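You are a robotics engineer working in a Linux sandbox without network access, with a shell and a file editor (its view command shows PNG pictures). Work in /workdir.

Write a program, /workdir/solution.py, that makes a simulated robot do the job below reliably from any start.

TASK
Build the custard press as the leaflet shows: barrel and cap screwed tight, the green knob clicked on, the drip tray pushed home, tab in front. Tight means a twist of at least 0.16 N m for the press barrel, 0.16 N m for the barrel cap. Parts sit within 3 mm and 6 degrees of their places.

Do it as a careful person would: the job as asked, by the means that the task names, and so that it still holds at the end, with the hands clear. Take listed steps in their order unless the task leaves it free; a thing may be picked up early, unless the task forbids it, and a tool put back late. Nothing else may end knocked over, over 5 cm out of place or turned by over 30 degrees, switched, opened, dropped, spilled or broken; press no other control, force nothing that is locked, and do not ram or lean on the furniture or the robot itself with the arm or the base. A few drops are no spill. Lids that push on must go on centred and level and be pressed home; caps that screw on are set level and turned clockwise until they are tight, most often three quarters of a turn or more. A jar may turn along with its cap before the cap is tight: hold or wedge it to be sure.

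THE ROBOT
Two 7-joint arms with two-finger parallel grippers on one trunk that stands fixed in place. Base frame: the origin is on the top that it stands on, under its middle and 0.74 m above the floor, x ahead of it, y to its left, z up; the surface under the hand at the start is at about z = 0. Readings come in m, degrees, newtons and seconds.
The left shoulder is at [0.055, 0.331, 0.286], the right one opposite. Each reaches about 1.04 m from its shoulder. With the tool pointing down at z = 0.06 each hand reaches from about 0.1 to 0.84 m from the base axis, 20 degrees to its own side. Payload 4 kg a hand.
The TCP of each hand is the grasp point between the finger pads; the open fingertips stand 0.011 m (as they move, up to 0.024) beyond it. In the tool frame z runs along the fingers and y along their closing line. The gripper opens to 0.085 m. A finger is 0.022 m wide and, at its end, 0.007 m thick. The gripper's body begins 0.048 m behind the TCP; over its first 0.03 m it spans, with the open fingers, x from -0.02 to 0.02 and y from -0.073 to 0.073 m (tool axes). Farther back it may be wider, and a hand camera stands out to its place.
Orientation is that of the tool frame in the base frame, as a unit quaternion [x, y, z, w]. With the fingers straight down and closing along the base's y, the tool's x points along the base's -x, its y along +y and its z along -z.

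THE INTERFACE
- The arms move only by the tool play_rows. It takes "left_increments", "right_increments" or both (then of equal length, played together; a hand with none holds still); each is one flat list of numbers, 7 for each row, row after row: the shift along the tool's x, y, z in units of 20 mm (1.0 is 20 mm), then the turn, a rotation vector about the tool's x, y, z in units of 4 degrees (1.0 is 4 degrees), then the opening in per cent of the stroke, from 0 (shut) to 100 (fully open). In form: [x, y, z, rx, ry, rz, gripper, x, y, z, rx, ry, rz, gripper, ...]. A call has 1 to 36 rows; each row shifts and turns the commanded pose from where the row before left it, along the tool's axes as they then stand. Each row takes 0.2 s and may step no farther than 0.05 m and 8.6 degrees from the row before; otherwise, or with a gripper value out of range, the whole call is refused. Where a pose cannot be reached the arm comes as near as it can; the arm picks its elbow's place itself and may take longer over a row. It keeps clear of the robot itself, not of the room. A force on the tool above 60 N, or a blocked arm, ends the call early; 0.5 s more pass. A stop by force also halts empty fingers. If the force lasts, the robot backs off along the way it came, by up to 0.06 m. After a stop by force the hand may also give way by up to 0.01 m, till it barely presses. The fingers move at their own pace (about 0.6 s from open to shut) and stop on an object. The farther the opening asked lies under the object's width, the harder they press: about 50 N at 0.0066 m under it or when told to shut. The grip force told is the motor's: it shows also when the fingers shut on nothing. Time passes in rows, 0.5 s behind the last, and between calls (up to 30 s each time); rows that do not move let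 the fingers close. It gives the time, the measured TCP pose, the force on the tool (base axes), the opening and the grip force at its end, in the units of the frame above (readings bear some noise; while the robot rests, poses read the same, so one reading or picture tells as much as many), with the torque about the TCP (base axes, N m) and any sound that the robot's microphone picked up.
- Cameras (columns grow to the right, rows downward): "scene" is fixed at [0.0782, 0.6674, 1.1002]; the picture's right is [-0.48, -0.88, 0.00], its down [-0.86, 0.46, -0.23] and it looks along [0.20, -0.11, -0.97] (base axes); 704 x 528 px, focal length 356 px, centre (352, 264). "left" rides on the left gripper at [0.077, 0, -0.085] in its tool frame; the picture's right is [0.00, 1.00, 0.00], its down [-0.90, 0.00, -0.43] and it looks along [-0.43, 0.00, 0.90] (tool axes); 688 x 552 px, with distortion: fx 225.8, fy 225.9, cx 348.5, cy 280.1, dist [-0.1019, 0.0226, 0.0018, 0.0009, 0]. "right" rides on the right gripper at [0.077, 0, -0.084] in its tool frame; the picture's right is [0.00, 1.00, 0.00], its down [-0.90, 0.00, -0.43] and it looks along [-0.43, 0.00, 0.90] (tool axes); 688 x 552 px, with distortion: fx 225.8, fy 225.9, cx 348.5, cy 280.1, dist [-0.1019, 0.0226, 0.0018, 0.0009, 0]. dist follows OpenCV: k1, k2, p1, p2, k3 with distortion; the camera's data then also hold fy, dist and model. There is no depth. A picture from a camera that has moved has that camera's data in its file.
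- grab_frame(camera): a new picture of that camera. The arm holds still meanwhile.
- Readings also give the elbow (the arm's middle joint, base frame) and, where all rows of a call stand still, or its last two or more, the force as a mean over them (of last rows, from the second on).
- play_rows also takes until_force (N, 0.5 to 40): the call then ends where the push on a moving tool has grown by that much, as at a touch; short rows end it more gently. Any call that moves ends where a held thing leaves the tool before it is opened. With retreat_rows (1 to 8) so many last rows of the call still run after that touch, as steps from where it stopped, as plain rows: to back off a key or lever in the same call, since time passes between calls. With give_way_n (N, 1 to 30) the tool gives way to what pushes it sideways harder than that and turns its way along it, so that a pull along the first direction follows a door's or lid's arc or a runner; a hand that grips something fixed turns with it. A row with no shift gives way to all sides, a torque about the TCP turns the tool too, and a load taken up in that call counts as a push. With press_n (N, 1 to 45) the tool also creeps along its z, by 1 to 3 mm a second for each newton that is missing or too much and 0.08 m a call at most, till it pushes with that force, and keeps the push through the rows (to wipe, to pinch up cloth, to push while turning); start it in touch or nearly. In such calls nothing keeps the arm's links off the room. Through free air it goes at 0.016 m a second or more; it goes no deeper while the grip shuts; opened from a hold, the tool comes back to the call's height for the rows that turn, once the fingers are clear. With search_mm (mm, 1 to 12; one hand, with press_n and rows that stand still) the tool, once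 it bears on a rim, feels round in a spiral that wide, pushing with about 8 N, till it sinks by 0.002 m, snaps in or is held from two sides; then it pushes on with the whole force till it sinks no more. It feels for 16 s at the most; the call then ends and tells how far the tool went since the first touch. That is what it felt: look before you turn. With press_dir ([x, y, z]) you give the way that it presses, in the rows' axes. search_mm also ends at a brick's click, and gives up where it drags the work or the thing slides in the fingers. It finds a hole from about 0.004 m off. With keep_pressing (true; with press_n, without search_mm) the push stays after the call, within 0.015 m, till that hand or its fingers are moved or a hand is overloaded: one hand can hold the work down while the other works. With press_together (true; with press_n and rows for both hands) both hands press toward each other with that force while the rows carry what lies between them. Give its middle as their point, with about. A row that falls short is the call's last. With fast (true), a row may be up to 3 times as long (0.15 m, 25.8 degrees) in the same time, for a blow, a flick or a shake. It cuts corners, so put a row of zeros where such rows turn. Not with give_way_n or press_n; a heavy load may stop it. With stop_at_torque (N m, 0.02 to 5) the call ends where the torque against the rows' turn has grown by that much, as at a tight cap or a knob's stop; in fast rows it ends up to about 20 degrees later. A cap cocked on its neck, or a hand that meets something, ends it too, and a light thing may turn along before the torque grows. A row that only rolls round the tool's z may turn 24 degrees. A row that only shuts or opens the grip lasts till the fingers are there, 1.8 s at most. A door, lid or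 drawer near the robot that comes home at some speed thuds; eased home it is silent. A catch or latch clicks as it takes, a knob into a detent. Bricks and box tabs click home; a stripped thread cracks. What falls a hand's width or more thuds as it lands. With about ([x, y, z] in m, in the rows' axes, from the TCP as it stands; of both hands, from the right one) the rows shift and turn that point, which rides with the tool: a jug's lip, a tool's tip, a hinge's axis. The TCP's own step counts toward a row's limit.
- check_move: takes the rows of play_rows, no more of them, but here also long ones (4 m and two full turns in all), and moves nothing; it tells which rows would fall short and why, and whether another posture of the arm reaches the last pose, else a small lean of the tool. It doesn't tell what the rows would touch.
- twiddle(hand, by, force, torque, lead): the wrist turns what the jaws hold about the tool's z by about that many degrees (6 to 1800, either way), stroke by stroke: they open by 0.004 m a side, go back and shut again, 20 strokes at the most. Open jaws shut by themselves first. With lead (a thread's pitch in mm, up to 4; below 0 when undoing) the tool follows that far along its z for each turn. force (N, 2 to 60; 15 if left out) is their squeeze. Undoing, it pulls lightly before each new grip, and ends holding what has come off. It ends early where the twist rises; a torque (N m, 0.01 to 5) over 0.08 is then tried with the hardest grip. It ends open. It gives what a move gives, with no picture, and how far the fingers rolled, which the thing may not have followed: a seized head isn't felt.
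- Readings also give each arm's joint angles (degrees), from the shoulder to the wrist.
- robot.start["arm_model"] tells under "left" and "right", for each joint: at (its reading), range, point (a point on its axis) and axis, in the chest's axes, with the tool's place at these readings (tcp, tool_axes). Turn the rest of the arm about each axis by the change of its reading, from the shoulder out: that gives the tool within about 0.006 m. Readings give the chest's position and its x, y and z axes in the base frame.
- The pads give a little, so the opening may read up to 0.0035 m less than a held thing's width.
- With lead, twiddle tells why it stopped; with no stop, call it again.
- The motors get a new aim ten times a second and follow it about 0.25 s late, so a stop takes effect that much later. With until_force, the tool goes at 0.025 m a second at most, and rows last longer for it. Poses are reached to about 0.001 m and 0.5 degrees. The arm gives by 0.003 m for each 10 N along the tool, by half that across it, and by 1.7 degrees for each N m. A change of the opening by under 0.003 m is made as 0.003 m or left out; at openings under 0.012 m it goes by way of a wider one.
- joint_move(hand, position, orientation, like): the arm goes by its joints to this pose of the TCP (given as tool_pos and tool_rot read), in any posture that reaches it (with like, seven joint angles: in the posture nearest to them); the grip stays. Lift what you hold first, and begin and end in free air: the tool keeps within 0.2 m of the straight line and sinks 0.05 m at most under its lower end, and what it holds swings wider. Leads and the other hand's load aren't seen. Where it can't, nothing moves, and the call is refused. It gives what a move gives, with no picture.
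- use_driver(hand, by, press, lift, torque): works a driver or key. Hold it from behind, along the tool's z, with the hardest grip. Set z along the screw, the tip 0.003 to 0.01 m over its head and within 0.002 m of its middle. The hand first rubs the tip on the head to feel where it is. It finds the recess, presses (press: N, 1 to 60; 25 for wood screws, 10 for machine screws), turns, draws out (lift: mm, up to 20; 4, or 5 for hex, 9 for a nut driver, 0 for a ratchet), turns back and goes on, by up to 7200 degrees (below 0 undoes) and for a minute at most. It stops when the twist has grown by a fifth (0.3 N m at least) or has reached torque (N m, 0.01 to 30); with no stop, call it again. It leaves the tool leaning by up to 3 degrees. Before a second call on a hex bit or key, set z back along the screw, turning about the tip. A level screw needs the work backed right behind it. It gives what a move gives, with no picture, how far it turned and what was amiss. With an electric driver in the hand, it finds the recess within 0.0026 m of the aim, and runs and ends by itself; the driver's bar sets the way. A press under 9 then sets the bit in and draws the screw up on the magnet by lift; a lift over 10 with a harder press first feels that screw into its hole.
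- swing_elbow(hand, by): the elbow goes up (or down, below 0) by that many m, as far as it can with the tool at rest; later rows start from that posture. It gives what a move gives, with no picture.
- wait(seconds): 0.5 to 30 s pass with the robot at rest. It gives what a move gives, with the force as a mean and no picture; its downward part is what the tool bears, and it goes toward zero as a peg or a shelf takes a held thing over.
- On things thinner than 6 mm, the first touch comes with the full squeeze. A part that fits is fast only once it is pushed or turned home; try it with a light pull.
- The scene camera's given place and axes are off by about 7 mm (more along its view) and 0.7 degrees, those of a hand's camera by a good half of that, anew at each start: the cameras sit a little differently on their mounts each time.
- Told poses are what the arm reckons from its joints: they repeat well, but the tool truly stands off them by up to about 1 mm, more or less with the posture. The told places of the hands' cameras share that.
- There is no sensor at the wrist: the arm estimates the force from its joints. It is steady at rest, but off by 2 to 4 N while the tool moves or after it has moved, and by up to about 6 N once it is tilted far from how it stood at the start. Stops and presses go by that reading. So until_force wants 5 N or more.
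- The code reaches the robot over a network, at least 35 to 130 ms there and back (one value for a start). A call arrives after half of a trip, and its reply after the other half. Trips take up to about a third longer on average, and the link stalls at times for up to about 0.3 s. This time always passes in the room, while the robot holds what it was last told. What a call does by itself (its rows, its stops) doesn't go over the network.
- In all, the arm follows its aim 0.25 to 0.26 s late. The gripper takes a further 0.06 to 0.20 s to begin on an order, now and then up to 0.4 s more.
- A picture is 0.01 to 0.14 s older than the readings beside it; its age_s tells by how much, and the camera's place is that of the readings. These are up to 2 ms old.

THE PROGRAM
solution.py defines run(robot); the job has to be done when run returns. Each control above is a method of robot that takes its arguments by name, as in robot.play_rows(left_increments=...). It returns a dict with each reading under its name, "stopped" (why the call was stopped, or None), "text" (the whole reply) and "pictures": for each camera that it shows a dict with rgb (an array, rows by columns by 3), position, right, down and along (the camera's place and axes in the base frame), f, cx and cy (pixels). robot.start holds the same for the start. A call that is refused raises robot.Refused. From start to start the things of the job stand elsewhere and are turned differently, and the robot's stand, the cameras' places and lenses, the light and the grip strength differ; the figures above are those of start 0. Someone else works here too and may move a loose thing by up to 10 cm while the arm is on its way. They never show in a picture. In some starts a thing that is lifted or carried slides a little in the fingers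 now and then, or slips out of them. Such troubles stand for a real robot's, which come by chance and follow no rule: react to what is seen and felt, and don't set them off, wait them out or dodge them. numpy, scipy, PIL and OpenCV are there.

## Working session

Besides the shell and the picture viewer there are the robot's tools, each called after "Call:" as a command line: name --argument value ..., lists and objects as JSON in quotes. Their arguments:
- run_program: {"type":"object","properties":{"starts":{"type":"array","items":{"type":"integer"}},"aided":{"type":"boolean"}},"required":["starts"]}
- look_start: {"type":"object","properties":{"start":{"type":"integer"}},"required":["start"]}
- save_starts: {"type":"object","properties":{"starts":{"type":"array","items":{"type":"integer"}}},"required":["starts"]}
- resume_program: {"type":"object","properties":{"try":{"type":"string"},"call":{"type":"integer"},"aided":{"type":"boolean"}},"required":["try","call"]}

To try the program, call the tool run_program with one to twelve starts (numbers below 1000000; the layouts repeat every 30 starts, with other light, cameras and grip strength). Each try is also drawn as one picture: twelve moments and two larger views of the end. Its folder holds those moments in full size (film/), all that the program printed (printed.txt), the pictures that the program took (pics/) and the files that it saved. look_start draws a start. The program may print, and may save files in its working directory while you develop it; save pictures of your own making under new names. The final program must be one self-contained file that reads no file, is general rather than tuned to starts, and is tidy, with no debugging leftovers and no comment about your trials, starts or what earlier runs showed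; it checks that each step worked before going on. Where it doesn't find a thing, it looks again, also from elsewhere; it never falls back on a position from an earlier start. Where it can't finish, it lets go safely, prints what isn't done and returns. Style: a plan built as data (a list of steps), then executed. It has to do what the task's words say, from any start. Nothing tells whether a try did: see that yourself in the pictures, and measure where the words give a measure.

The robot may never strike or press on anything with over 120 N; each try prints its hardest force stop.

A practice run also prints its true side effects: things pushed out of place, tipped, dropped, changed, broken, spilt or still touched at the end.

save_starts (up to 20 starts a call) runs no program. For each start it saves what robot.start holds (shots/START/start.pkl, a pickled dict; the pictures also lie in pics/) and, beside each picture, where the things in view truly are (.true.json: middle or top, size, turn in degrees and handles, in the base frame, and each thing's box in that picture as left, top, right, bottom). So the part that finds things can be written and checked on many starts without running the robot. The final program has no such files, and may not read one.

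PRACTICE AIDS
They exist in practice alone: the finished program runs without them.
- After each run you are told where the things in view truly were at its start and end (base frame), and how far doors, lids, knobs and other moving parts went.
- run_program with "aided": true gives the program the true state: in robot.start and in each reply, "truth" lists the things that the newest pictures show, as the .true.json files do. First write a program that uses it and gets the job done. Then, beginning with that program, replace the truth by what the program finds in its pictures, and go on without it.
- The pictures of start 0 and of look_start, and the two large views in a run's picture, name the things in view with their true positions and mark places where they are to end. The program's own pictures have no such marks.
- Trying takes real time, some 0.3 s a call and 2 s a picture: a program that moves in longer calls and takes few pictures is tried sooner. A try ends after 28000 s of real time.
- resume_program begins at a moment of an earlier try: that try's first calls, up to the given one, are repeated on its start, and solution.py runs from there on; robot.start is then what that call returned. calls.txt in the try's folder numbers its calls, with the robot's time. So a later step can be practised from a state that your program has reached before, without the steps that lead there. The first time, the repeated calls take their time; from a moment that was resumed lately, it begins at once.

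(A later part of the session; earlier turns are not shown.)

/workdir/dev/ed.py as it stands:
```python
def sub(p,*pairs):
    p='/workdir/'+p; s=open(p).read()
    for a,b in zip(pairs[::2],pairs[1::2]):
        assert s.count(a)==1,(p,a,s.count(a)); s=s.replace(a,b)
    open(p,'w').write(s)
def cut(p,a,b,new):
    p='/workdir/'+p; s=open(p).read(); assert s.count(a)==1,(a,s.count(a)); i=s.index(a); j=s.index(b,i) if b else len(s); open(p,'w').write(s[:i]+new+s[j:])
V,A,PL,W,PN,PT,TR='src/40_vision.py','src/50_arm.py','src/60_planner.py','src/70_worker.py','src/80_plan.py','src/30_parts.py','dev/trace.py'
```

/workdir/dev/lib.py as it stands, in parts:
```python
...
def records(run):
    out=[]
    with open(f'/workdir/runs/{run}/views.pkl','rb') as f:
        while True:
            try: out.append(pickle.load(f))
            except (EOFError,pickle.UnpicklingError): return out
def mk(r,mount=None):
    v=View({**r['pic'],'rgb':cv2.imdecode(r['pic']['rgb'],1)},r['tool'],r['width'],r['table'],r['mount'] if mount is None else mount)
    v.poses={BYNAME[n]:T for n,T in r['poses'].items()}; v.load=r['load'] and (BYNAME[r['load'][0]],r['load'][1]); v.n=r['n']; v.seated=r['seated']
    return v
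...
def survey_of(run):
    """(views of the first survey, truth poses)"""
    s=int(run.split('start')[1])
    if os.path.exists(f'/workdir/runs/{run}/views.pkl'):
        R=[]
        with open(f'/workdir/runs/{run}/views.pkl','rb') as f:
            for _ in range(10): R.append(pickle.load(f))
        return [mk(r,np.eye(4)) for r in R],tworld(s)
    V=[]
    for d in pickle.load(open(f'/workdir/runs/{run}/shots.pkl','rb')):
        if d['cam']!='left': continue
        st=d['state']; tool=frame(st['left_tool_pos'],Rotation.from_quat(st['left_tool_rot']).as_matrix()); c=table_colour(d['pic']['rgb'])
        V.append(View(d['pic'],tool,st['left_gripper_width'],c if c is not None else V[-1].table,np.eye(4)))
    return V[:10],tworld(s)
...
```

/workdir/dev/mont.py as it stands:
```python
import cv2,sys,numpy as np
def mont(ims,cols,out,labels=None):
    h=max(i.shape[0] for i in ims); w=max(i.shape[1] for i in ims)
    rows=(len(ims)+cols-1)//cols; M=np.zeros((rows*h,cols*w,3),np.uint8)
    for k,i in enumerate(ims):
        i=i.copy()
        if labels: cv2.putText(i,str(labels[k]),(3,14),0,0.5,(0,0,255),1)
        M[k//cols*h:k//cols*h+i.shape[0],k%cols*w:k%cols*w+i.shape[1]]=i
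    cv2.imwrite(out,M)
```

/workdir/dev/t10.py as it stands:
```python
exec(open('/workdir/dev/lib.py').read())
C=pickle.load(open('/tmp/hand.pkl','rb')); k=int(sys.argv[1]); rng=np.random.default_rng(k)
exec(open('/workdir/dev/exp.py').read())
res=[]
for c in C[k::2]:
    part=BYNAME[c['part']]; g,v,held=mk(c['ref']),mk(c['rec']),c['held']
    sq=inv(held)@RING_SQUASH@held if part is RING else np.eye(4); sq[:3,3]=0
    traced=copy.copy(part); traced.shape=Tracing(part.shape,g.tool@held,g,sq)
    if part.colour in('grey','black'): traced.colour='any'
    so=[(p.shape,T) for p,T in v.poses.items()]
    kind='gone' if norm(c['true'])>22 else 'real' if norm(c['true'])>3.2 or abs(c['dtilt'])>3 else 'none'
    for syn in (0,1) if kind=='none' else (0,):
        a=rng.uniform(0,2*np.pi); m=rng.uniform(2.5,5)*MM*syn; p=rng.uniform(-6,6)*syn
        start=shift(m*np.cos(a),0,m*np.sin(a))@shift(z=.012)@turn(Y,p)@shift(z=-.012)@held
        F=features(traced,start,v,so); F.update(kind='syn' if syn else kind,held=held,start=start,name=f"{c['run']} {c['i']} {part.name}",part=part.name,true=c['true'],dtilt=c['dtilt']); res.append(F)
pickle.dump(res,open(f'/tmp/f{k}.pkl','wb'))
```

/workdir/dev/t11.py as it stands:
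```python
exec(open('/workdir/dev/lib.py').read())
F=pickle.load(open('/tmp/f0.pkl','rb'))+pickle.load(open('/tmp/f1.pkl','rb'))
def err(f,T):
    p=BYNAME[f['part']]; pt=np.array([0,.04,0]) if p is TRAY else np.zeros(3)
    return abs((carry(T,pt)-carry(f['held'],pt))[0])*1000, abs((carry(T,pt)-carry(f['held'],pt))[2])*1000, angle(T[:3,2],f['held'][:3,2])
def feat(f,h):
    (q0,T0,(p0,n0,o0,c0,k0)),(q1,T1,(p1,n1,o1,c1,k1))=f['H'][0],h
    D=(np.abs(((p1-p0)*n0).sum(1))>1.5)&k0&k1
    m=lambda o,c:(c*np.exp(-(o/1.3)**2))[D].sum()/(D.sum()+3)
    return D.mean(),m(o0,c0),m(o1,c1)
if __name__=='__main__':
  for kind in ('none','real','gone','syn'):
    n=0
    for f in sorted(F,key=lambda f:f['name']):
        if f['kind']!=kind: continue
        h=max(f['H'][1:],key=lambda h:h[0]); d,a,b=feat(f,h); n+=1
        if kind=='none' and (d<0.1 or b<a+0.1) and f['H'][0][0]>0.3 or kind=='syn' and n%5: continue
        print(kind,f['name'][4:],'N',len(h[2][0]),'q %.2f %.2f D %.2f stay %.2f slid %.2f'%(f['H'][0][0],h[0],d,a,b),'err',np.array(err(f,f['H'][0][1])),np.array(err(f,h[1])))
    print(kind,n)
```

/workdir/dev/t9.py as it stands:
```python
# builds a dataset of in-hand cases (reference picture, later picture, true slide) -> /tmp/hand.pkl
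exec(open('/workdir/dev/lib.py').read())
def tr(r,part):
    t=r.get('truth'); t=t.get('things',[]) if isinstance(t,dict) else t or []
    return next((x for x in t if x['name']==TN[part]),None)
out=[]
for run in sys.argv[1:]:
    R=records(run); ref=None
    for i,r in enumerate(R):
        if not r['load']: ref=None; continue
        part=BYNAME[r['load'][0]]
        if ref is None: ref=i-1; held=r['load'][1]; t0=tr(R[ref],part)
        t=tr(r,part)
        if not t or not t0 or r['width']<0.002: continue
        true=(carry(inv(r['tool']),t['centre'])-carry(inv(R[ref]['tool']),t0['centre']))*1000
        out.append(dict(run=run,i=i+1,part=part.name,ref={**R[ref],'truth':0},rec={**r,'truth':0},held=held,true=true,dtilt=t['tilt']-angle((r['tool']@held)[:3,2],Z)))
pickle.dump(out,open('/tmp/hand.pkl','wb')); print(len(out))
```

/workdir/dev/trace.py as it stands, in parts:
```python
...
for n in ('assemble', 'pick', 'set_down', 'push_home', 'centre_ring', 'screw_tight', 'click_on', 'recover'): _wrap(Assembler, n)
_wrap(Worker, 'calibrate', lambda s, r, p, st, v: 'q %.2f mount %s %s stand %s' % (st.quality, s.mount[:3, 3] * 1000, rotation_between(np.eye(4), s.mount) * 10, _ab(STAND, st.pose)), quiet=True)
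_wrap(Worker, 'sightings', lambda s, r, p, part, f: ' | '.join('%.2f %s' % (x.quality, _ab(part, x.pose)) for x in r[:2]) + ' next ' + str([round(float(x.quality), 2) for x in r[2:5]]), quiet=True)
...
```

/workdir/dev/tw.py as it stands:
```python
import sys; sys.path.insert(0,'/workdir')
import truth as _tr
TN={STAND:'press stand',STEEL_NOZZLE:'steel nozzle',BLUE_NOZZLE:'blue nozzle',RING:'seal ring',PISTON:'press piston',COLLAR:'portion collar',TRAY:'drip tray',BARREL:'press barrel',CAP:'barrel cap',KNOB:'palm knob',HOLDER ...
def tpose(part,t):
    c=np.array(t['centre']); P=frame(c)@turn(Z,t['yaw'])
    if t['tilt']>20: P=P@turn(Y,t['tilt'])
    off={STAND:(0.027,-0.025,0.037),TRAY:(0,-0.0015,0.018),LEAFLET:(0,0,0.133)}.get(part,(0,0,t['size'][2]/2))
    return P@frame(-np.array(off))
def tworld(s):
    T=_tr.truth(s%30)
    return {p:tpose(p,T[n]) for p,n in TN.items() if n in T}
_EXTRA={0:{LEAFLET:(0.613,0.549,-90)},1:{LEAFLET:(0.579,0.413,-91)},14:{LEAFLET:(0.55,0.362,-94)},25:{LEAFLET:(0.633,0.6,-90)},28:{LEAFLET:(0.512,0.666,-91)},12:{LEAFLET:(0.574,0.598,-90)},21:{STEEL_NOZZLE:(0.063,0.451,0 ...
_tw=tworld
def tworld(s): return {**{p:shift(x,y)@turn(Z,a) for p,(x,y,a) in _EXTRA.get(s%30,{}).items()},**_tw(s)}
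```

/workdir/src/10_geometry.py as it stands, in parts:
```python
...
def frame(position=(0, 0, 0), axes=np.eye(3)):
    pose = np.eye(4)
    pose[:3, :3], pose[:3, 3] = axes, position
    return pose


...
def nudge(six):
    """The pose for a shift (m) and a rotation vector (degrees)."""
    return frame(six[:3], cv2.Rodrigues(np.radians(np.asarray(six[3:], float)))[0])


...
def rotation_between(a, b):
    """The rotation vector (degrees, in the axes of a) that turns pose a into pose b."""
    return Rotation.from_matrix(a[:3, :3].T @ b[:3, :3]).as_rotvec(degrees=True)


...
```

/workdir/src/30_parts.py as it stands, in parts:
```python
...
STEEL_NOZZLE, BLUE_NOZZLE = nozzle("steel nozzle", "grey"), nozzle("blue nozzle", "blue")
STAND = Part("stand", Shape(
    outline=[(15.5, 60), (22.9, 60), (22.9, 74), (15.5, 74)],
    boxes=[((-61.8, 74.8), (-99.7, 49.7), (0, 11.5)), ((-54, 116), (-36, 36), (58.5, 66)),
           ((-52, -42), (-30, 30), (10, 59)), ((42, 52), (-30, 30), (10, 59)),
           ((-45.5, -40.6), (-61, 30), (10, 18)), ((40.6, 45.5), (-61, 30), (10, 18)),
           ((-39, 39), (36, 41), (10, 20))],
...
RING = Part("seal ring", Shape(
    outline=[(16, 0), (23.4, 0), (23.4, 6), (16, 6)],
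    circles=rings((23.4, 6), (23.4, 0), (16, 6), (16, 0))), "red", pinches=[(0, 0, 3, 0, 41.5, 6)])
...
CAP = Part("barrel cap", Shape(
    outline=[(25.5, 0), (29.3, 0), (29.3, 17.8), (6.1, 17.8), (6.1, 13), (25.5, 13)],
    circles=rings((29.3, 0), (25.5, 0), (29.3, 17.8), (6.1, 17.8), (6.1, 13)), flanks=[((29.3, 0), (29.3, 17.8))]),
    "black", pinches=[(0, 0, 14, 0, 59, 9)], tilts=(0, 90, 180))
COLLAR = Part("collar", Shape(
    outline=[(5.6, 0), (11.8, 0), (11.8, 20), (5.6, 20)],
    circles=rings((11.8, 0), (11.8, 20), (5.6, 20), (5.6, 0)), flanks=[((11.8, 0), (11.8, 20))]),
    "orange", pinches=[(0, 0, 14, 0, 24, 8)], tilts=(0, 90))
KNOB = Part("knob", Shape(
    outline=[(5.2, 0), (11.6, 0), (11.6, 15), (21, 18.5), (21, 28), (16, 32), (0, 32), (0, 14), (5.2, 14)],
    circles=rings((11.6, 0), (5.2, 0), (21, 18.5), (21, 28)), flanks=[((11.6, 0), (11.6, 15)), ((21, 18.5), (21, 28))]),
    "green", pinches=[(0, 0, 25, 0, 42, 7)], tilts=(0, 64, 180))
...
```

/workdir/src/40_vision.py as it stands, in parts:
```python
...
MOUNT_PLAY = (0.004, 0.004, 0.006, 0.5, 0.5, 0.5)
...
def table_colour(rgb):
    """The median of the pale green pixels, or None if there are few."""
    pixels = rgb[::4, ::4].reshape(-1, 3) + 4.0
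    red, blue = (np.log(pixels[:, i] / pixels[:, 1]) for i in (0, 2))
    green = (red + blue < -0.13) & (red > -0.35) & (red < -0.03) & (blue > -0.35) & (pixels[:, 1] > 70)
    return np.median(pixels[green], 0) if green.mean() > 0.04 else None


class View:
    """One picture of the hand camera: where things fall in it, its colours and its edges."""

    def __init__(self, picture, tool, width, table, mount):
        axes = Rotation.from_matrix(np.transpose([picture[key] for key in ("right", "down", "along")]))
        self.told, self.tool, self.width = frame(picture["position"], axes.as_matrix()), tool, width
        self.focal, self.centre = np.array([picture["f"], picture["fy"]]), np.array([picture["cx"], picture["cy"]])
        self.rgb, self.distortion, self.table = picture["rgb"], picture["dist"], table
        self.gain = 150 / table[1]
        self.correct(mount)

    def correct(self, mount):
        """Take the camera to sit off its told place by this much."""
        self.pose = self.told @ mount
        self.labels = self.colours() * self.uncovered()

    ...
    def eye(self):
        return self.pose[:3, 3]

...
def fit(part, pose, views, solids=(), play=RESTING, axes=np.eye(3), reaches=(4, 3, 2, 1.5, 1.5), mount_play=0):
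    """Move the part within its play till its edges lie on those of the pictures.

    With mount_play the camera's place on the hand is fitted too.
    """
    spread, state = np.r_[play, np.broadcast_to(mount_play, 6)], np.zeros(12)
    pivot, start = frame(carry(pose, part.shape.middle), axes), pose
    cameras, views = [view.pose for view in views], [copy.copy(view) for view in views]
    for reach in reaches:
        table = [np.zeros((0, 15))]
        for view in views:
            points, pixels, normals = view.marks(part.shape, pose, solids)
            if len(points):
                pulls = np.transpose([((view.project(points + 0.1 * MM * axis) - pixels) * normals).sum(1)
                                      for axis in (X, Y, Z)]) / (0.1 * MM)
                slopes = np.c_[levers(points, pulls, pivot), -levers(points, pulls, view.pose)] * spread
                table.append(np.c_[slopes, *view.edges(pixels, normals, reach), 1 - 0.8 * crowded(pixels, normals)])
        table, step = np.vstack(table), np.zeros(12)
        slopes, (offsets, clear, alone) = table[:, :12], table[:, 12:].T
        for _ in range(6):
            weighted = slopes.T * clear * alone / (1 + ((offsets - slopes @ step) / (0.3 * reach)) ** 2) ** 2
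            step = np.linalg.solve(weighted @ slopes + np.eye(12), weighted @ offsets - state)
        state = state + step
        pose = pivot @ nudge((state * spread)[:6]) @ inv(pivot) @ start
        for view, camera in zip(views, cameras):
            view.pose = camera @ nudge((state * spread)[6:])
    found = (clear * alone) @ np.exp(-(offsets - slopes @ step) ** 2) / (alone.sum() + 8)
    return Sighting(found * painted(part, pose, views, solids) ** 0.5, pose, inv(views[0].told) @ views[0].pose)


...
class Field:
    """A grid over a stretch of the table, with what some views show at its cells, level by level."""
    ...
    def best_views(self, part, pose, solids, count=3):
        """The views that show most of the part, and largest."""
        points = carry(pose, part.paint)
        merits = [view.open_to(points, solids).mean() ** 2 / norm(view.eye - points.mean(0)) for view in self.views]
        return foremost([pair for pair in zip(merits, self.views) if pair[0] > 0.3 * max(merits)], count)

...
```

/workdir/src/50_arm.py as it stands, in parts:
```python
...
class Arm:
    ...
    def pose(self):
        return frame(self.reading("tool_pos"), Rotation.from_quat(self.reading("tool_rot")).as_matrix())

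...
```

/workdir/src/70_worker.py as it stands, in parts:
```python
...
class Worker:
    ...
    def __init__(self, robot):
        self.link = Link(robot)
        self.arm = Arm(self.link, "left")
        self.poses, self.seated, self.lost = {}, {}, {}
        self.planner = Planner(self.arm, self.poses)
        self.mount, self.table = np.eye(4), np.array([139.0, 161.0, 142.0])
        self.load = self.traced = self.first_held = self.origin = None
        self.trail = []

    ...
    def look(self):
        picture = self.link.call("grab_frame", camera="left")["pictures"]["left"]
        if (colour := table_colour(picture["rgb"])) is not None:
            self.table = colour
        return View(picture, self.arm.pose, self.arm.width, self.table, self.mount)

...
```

View /workdir/v/a.png

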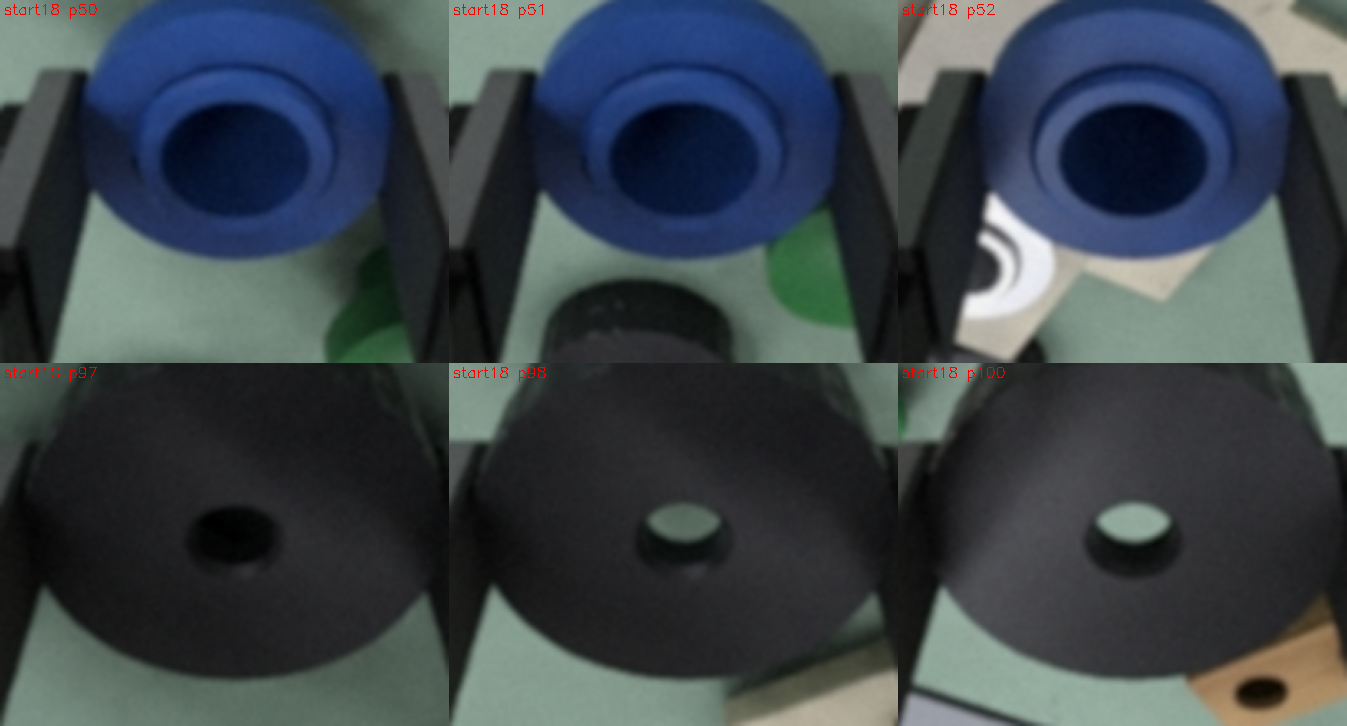

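```bash
cd /workdir && cat > /tmp/a.py <<'E'
exec(open('/workdir/dev/lib.py').read())
np.set_printoptions(precision=2)
for run in sys.argv[1:]:
    R=records(run)[:14]; out=[]
    for mode in (0,1):
        vs=[mk(r,np.eye(4)) for r in R]; M=inv(vs[0].tool)@vs[0].told
        if mode:
            for v in vs: v.told=v.tool@M; v.correct(np.eye(4))
        S=R[13]['poses']['stand']
        s=fit(STAND,S,vs,reaches=(6,4,3,2,1.5,1.5),mount_play=MOUNT_PLAY)
        for v in vs: v.correct(s.mount)
        P=np.array([fit(STAND,s.pose,[v]).pose[:2,3] for v in vs[10:]])*1000
        W=tworld(int(run.split('start')[1])); qs=[]
        for p in (KNOB,CAP,BLUE_NOZZLE,RING,COLLAR):
            if p in W:
                f=Field(vs,W[p][:2,3]-.05,W[p][:2,3]+.05); bv=f.best_views(p,W[p],[],5); qs.append(fit(p,W[p],bv).quality if bv else 0)
        out.append('q %.3f spread %.2f parts %.3f'%(s.quality,norm(P.std(0)),np.mean(qs)))
    print(run,*out,sep=' | ')
E
ls -d runs/02[23]_* | sed 's/runs.//' | xargs -n 6 -P 2 python /tmp/a.py
```

```text
023_start14 | q 0.746 spread 0.24 parts 0.740 | q 0.724 spread 0.38 parts 0.675
023_start16 | q 0.774 spread 0.11 parts 0.755 | q 0.768 spread 0.11 parts 0.762
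023_start18 | q 0.685 spread 0.44 parts 0.668 | q 0.697 spread 0.38 parts 0.671
023_start21 | q 0.779 spread 0.35 parts 0.762 | q 0.772 spread 0.41 parts 0.776
023_start27 | q 0.720 spread 0.54 parts 0.711 | q 0.739 spread 0.26 parts 0.716
023_start7 | q 0.694 spread 0.19 parts 0.684 | q 0.688 spread 0.15 parts 0.676
022_start14 | q 0.760 spread 0.18 parts 0.744 | q 0.721 spread 0.40 parts 0.688
022_start18 | q 0.684 spread 0.47 parts 0.668 | q 0.688 spread 0.37 parts 0.671
022_start21 | q 0.787 spread 0.18 parts 0.799 | q 0.784 spread 0.23 parts 0.795
022_start26 | q 0.690 spread 0.73 parts 0.681 | q 0.694 spread 0.90 parts 0.650
022_start7 | q 0.667 spread 0.35 parts 0.684 | q 0.662 spread 0.27 parts 0.689
022_start9 | q 0.776 spread 0.17 parts 0.750 | q 0.754 spread 0.18 parts 0.736
```

```bash
cd /workdir && cat > /tmp/e.py <<'E'
exec(open('/workdir/dev/ed.py').read())
sub(V,'''        axes = Rotation.from_matrix(np.transpose([picture[key] for key in ("right", "down", "along")]))
        self.told, self.tool, self.width = frame(picture["position"], axes.as_matrix()), tool, width
''','''        self.tool, self.width = tool, width
''','''        """Take the camera to sit off its told place by this much."""
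        self.pose = self.told @ mount
''','''        """Take the camera to sit at this pose in the tool's frame."""
        self.pose = self.tool @ mount
''','inv(views[0].told) @','inv(views[0].tool) @',
'''class View:''','''def camera_pose(picture):
    axes = Rotation.from_matrix(np.transpose([picture[key] for key in ("right", "down", "along")]))
    return frame(picture["position"], axes.as_matrix())


class View:''')
sub(W,'''        self.mount, self.table = np.eye(4), np.array([139.0, 161.0, 142.0])
''','''        self.mount, self.table = None, np.array([139.0, 161.0, 142.0])
''','''        if (colour := table_colour(picture["rgb"])) is not None:''','''        if self.mount is None:
            self.mount = inv(self.arm.pose) @ camera_pose(picture)
        if (colour := table_colour(picture["rgb"])) is not None:''')
sub('dev/lib.py','''            except (EOFError,pickle.UnpicklingError): return out
''','''            except (EOFError,pickle.UnpicklingError): break
    if norm(out[0]['mount'][:3,3])<0.02:
        Ms=[inv(r['tool'])@camera_pose(r['pic']) for r in out[:14]]; M=Ms[0]@nudge(np.mean([np.r_[(inv(Ms[0])@m)[:3,3],rotation_between(Ms[0],m)] for m in Ms],0))
        for r in out: r['mount']=M@r['mount']
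    return out
''','[mk(r,np.eye(4)) for r in R]',"[mk(r,inv(R[0]['tool'])@camera_pose(R[0]['pic'])) for r in R]",
"else V[-1].table,np.eye(4)))","else V[-1].table,inv(V[0].tool)@V[0].pose if V else inv(tool)@camera_pose(d['pic'])))")
sub(TR,"s.mount[:3, 3] * 1000, rotation_between(np.eye(4), s.mount) * 10","s.mount[:3, 3] * 1000, rotation_between(inv(s.arm.pose) @ camera_pose(s.link.readings['pictures']['left']), s.mount) * 10")
E
python /tmp/e.py; grep -n "told" src/*.py; python dev/t9.py $(ls -d runs/02[23]_* | sed 's/runs.//'); python dev/t10.py 0 & python dev/t10.py 1; wait; python dev/t11.py | sed 's/  */ /g' | grep -v '^syn s'
```

```text
180
none start14 22 drip tray N 165 q 0.78 0.76 D 0.12 stay 0.30 slid 0.67 err [0. 0. 0.] [1.5 0.4 1.3]
none start26 25 drip tray N 179 q 0.63 0.72 D 0.20 stay 0.55 slid 0.70 err [0. 0. 0.] [0.8 0.7 0.4]
none start26 32 drip tray N 148 q 0.72 0.71 D 0.47 stay 0.66 slid 0.77 err [0.1 0. 0. ] [2.1 2.4 0.3]
none start7 28 drip tray N 180 q 0.43 0.49 D 0.43 stay 0.49 slid 0.65 err [0. 0.1 0. ] [0.8 2.6 1.6]
none start9 20 drip tray N 153 q 0.85 0.86 D 0.24 stay 0.65 slid 0.77 err [0. 0.1 0. ] [0.6 1.3 0.1]
none start18 113 collar N 70 q 0.05 0.59 D 0.91 stay 0.10 slid 0.82 err [0. 0. 0.] [0.7 2.5 1.7]
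none start18 72 barrel N 216 q 0.47 0.46 D 0.12 stay 0.48 slid 0.67 err [0. 0. 0.] [1.1 0.9 2.4]
none start27 35 drip tray N 152 q 0.59 0.66 D 0.36 stay 0.42 slid 0.60 err [0.2 0.1 0.1] [2.2 1. 1.2]
none start27 36 drip tray N 152 q 0.72 0.70 D 0.14 stay 0.53 slid 0.69 err [0.1 0.1 0. ] [1.2 2.4 0.5]
none start27 42 drip tray N 129 q 0.72 0.83 D 0.16 stay 0.11 slid 0.83 err [0. 0. 0.] [1.4 2.6 0.5]
none start27 43 drip tray N 129 q 0.54 0.65 D 0.57 stay 0.43 slid 0.72 err [0. 0. 0.] [2.1 1. 1.2]
none start27 44 drip tray N 129 q 0.57 0.68 D 0.57 stay 0.49 slid 0.78 err [0. 0.1 0. ] [2. 0.8 1.1]
none start7 23 drip tray N 185 q 0.20 0.43 D 0.61 stay 0.25 slid 0.47 err [0.1 0. 0. ] [2.2 3.8 2.7]
none start7 31 drip tray N 163 q 0.63 0.63 D 0.12 stay 0.41 slid 0.63 err [0.1 0. 0. ] [0.1 1.3 0.7]
none start7 46 drip tray N 119 q 0.55 0.70 D 0.30 stay 0.65 slid 0.88 err [0. 0. 0.] [0. 4.9 3.3]
none start7 54 drip tray N 144 q 0.53 0.67 D 0.21 stay 0.31 slid 0.85 err [0. 0. 0.] [0.1 3.1 1.8]
none start7 68 drip tray N 167 q 0.44 0.65 D 0.29 stay 0.38 slid 0.81 err [0. 0.1 0. ] [1.7 1.3 0. ]
none start7 69 drip tray N 167 q 0.44 0.62 D 0.59 stay 0.46 slid 0.72 err [0. 0. 0.] [1.8 3.7 1.4]
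none 156
real start14 29 drip tray N 74 q 0.87 0.87 D 0.16 stay 0.76 slid 0.80 err [0. 0.1 0. ] [3.4 2.7 1.3]
real start14 30 drip tray N 74 q 0.74 0.83 D 0.00 stay 0.00 slid 0.00 err [0. 0. 0.] [7.4 4.7 1.7]
real start14 31 drip tray N 74 q 0.73 0.75 D 0.03 stay 0.40 slid 0.02 err [0. 0.1 0. ] [3.7 2.4 0.9]
real start14 32 drip tray N 74 q 0.67 0.71 D 0.03 stay 0.40 slid 0.02 err [0. 0. 0.] [3.8 2.1 1.1]
real start21 22 drip tray N 178 q 0.31 0.47 D 0.40 stay 0.03 slid 0.22 err [0. 0. 0.] [3.7 6.8 7.4]
real start7 36 drip tray N 168 q 0.34 0.46 D 0.53 stay 0.11 slid 0.32 err [0. 0. 0.] [3.4 6.7 7.2]
real start18 112 collar N 70 q 0.04 0.49 D 0.91 stay 0.09 slid 0.69 err [0. 0. 0.] [0.6 2.7 1.7]
real start7 32 drip tray N 163 q 0.21 0.37 D 0.83 stay 0.24 slid 0.41 err [0. 0. 0.] [ 1.3 11.7 7.6]
real start7 39 drip tray N 160 q 0.39 0.63 D 0.66 stay 0.36 slid 0.72 err [0. 0. 0.1] [ 0. 11.2 4.7]
real start7 40 drip tray N 160 q 0.39 0.66 D 0.66 stay 0.36 slid 0.72 err [0. 0. 0.] [ 0.1 11.2 4.8]
real start7 47 drip tray N 119 q 0.20 0.53 D 0.88 stay 0.15 slid 0.60 err [0.1 0. 0. ] [ 3.3 25.1 15.3]
real start7 48 drip tray N 119 q 0.22 0.56 D 0.88 stay 0.19 slid 0.65 err [0. 0. 0.] [ 3.6 24.3 14.3]
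real start7 55 drip tray N 144 q 0.12 0.53 D 0.98 stay 0.13 slid 0.61 err [0. 0. 0.] [ 7.6 34.9 21.6]
real start7 56 drip tray N 144 q 0.05 0.70 D 0.97 stay 0.07 slid 0.78 err [0. 0. 0.] [ 9.5 36.6 23.1]
real 14
gone start14 23 drip tray N 165 q 0.01 0.14 D 0.60 stay 0.02 slid 0.21 err [0. 0. 0.] [ 6.3 8.5 10.4]
gone start21 23 drip tray N 178 q 0.03 0.09 D 0.78 stay 0.03 slid 0.12 err [0. 0. 0.] [2.8 8.6 4.9]
gone start26 62 seal ring N 274 q 0.03 0.37 D 0.98 stay 0.06 slid 0.45 err [0. 0. 0.] [ 9.7 6.9 20.3]
gone start26 63 seal ring N 274 q 0.00 0.00 D 0.93 stay 0.03 slid 0.04 err [0. 0. 0.] [1.5 7.3 1.2]
gone start26 64 seal ring N 274 q 0.00 0.00 D 0.83 stay 0.02 slid 0.02 err [0. 0. 0.] [1.4 1.2 0.4]
gone start7 37 drip tray N 168 q 0.05 0.10 D 0.81 stay 0.06 slid 0.12 err [0. 0. 0.] [13.9 33.7 21.1]
gone start18 81 piston N 134 q 0.04 0.33 D 0.63 stay 0.06 slid 0.53 err [0. 0. 0.] [10.4 8.5 2.9]
gone start27 97 seal ring N 240 q 0.01 0.24 D 0.98 stay 0.04 slid 0.30 err [0. 0. 0.] [11.3 6.8 24.6]
gone start27 98 seal ring N 240 q 0.00 0.00 D 0.89 stay 0.05 slid 0.10 err [0. 0. 0.] [2.5 1.4 6.4]
gone start27 99 seal ring N 240 q 0.00 0.00 D 0.89 stay 0.06 slid 0.10 err [0. 0. 0.] [2.2 1.9 7.3]
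gone 10
syn 156
```

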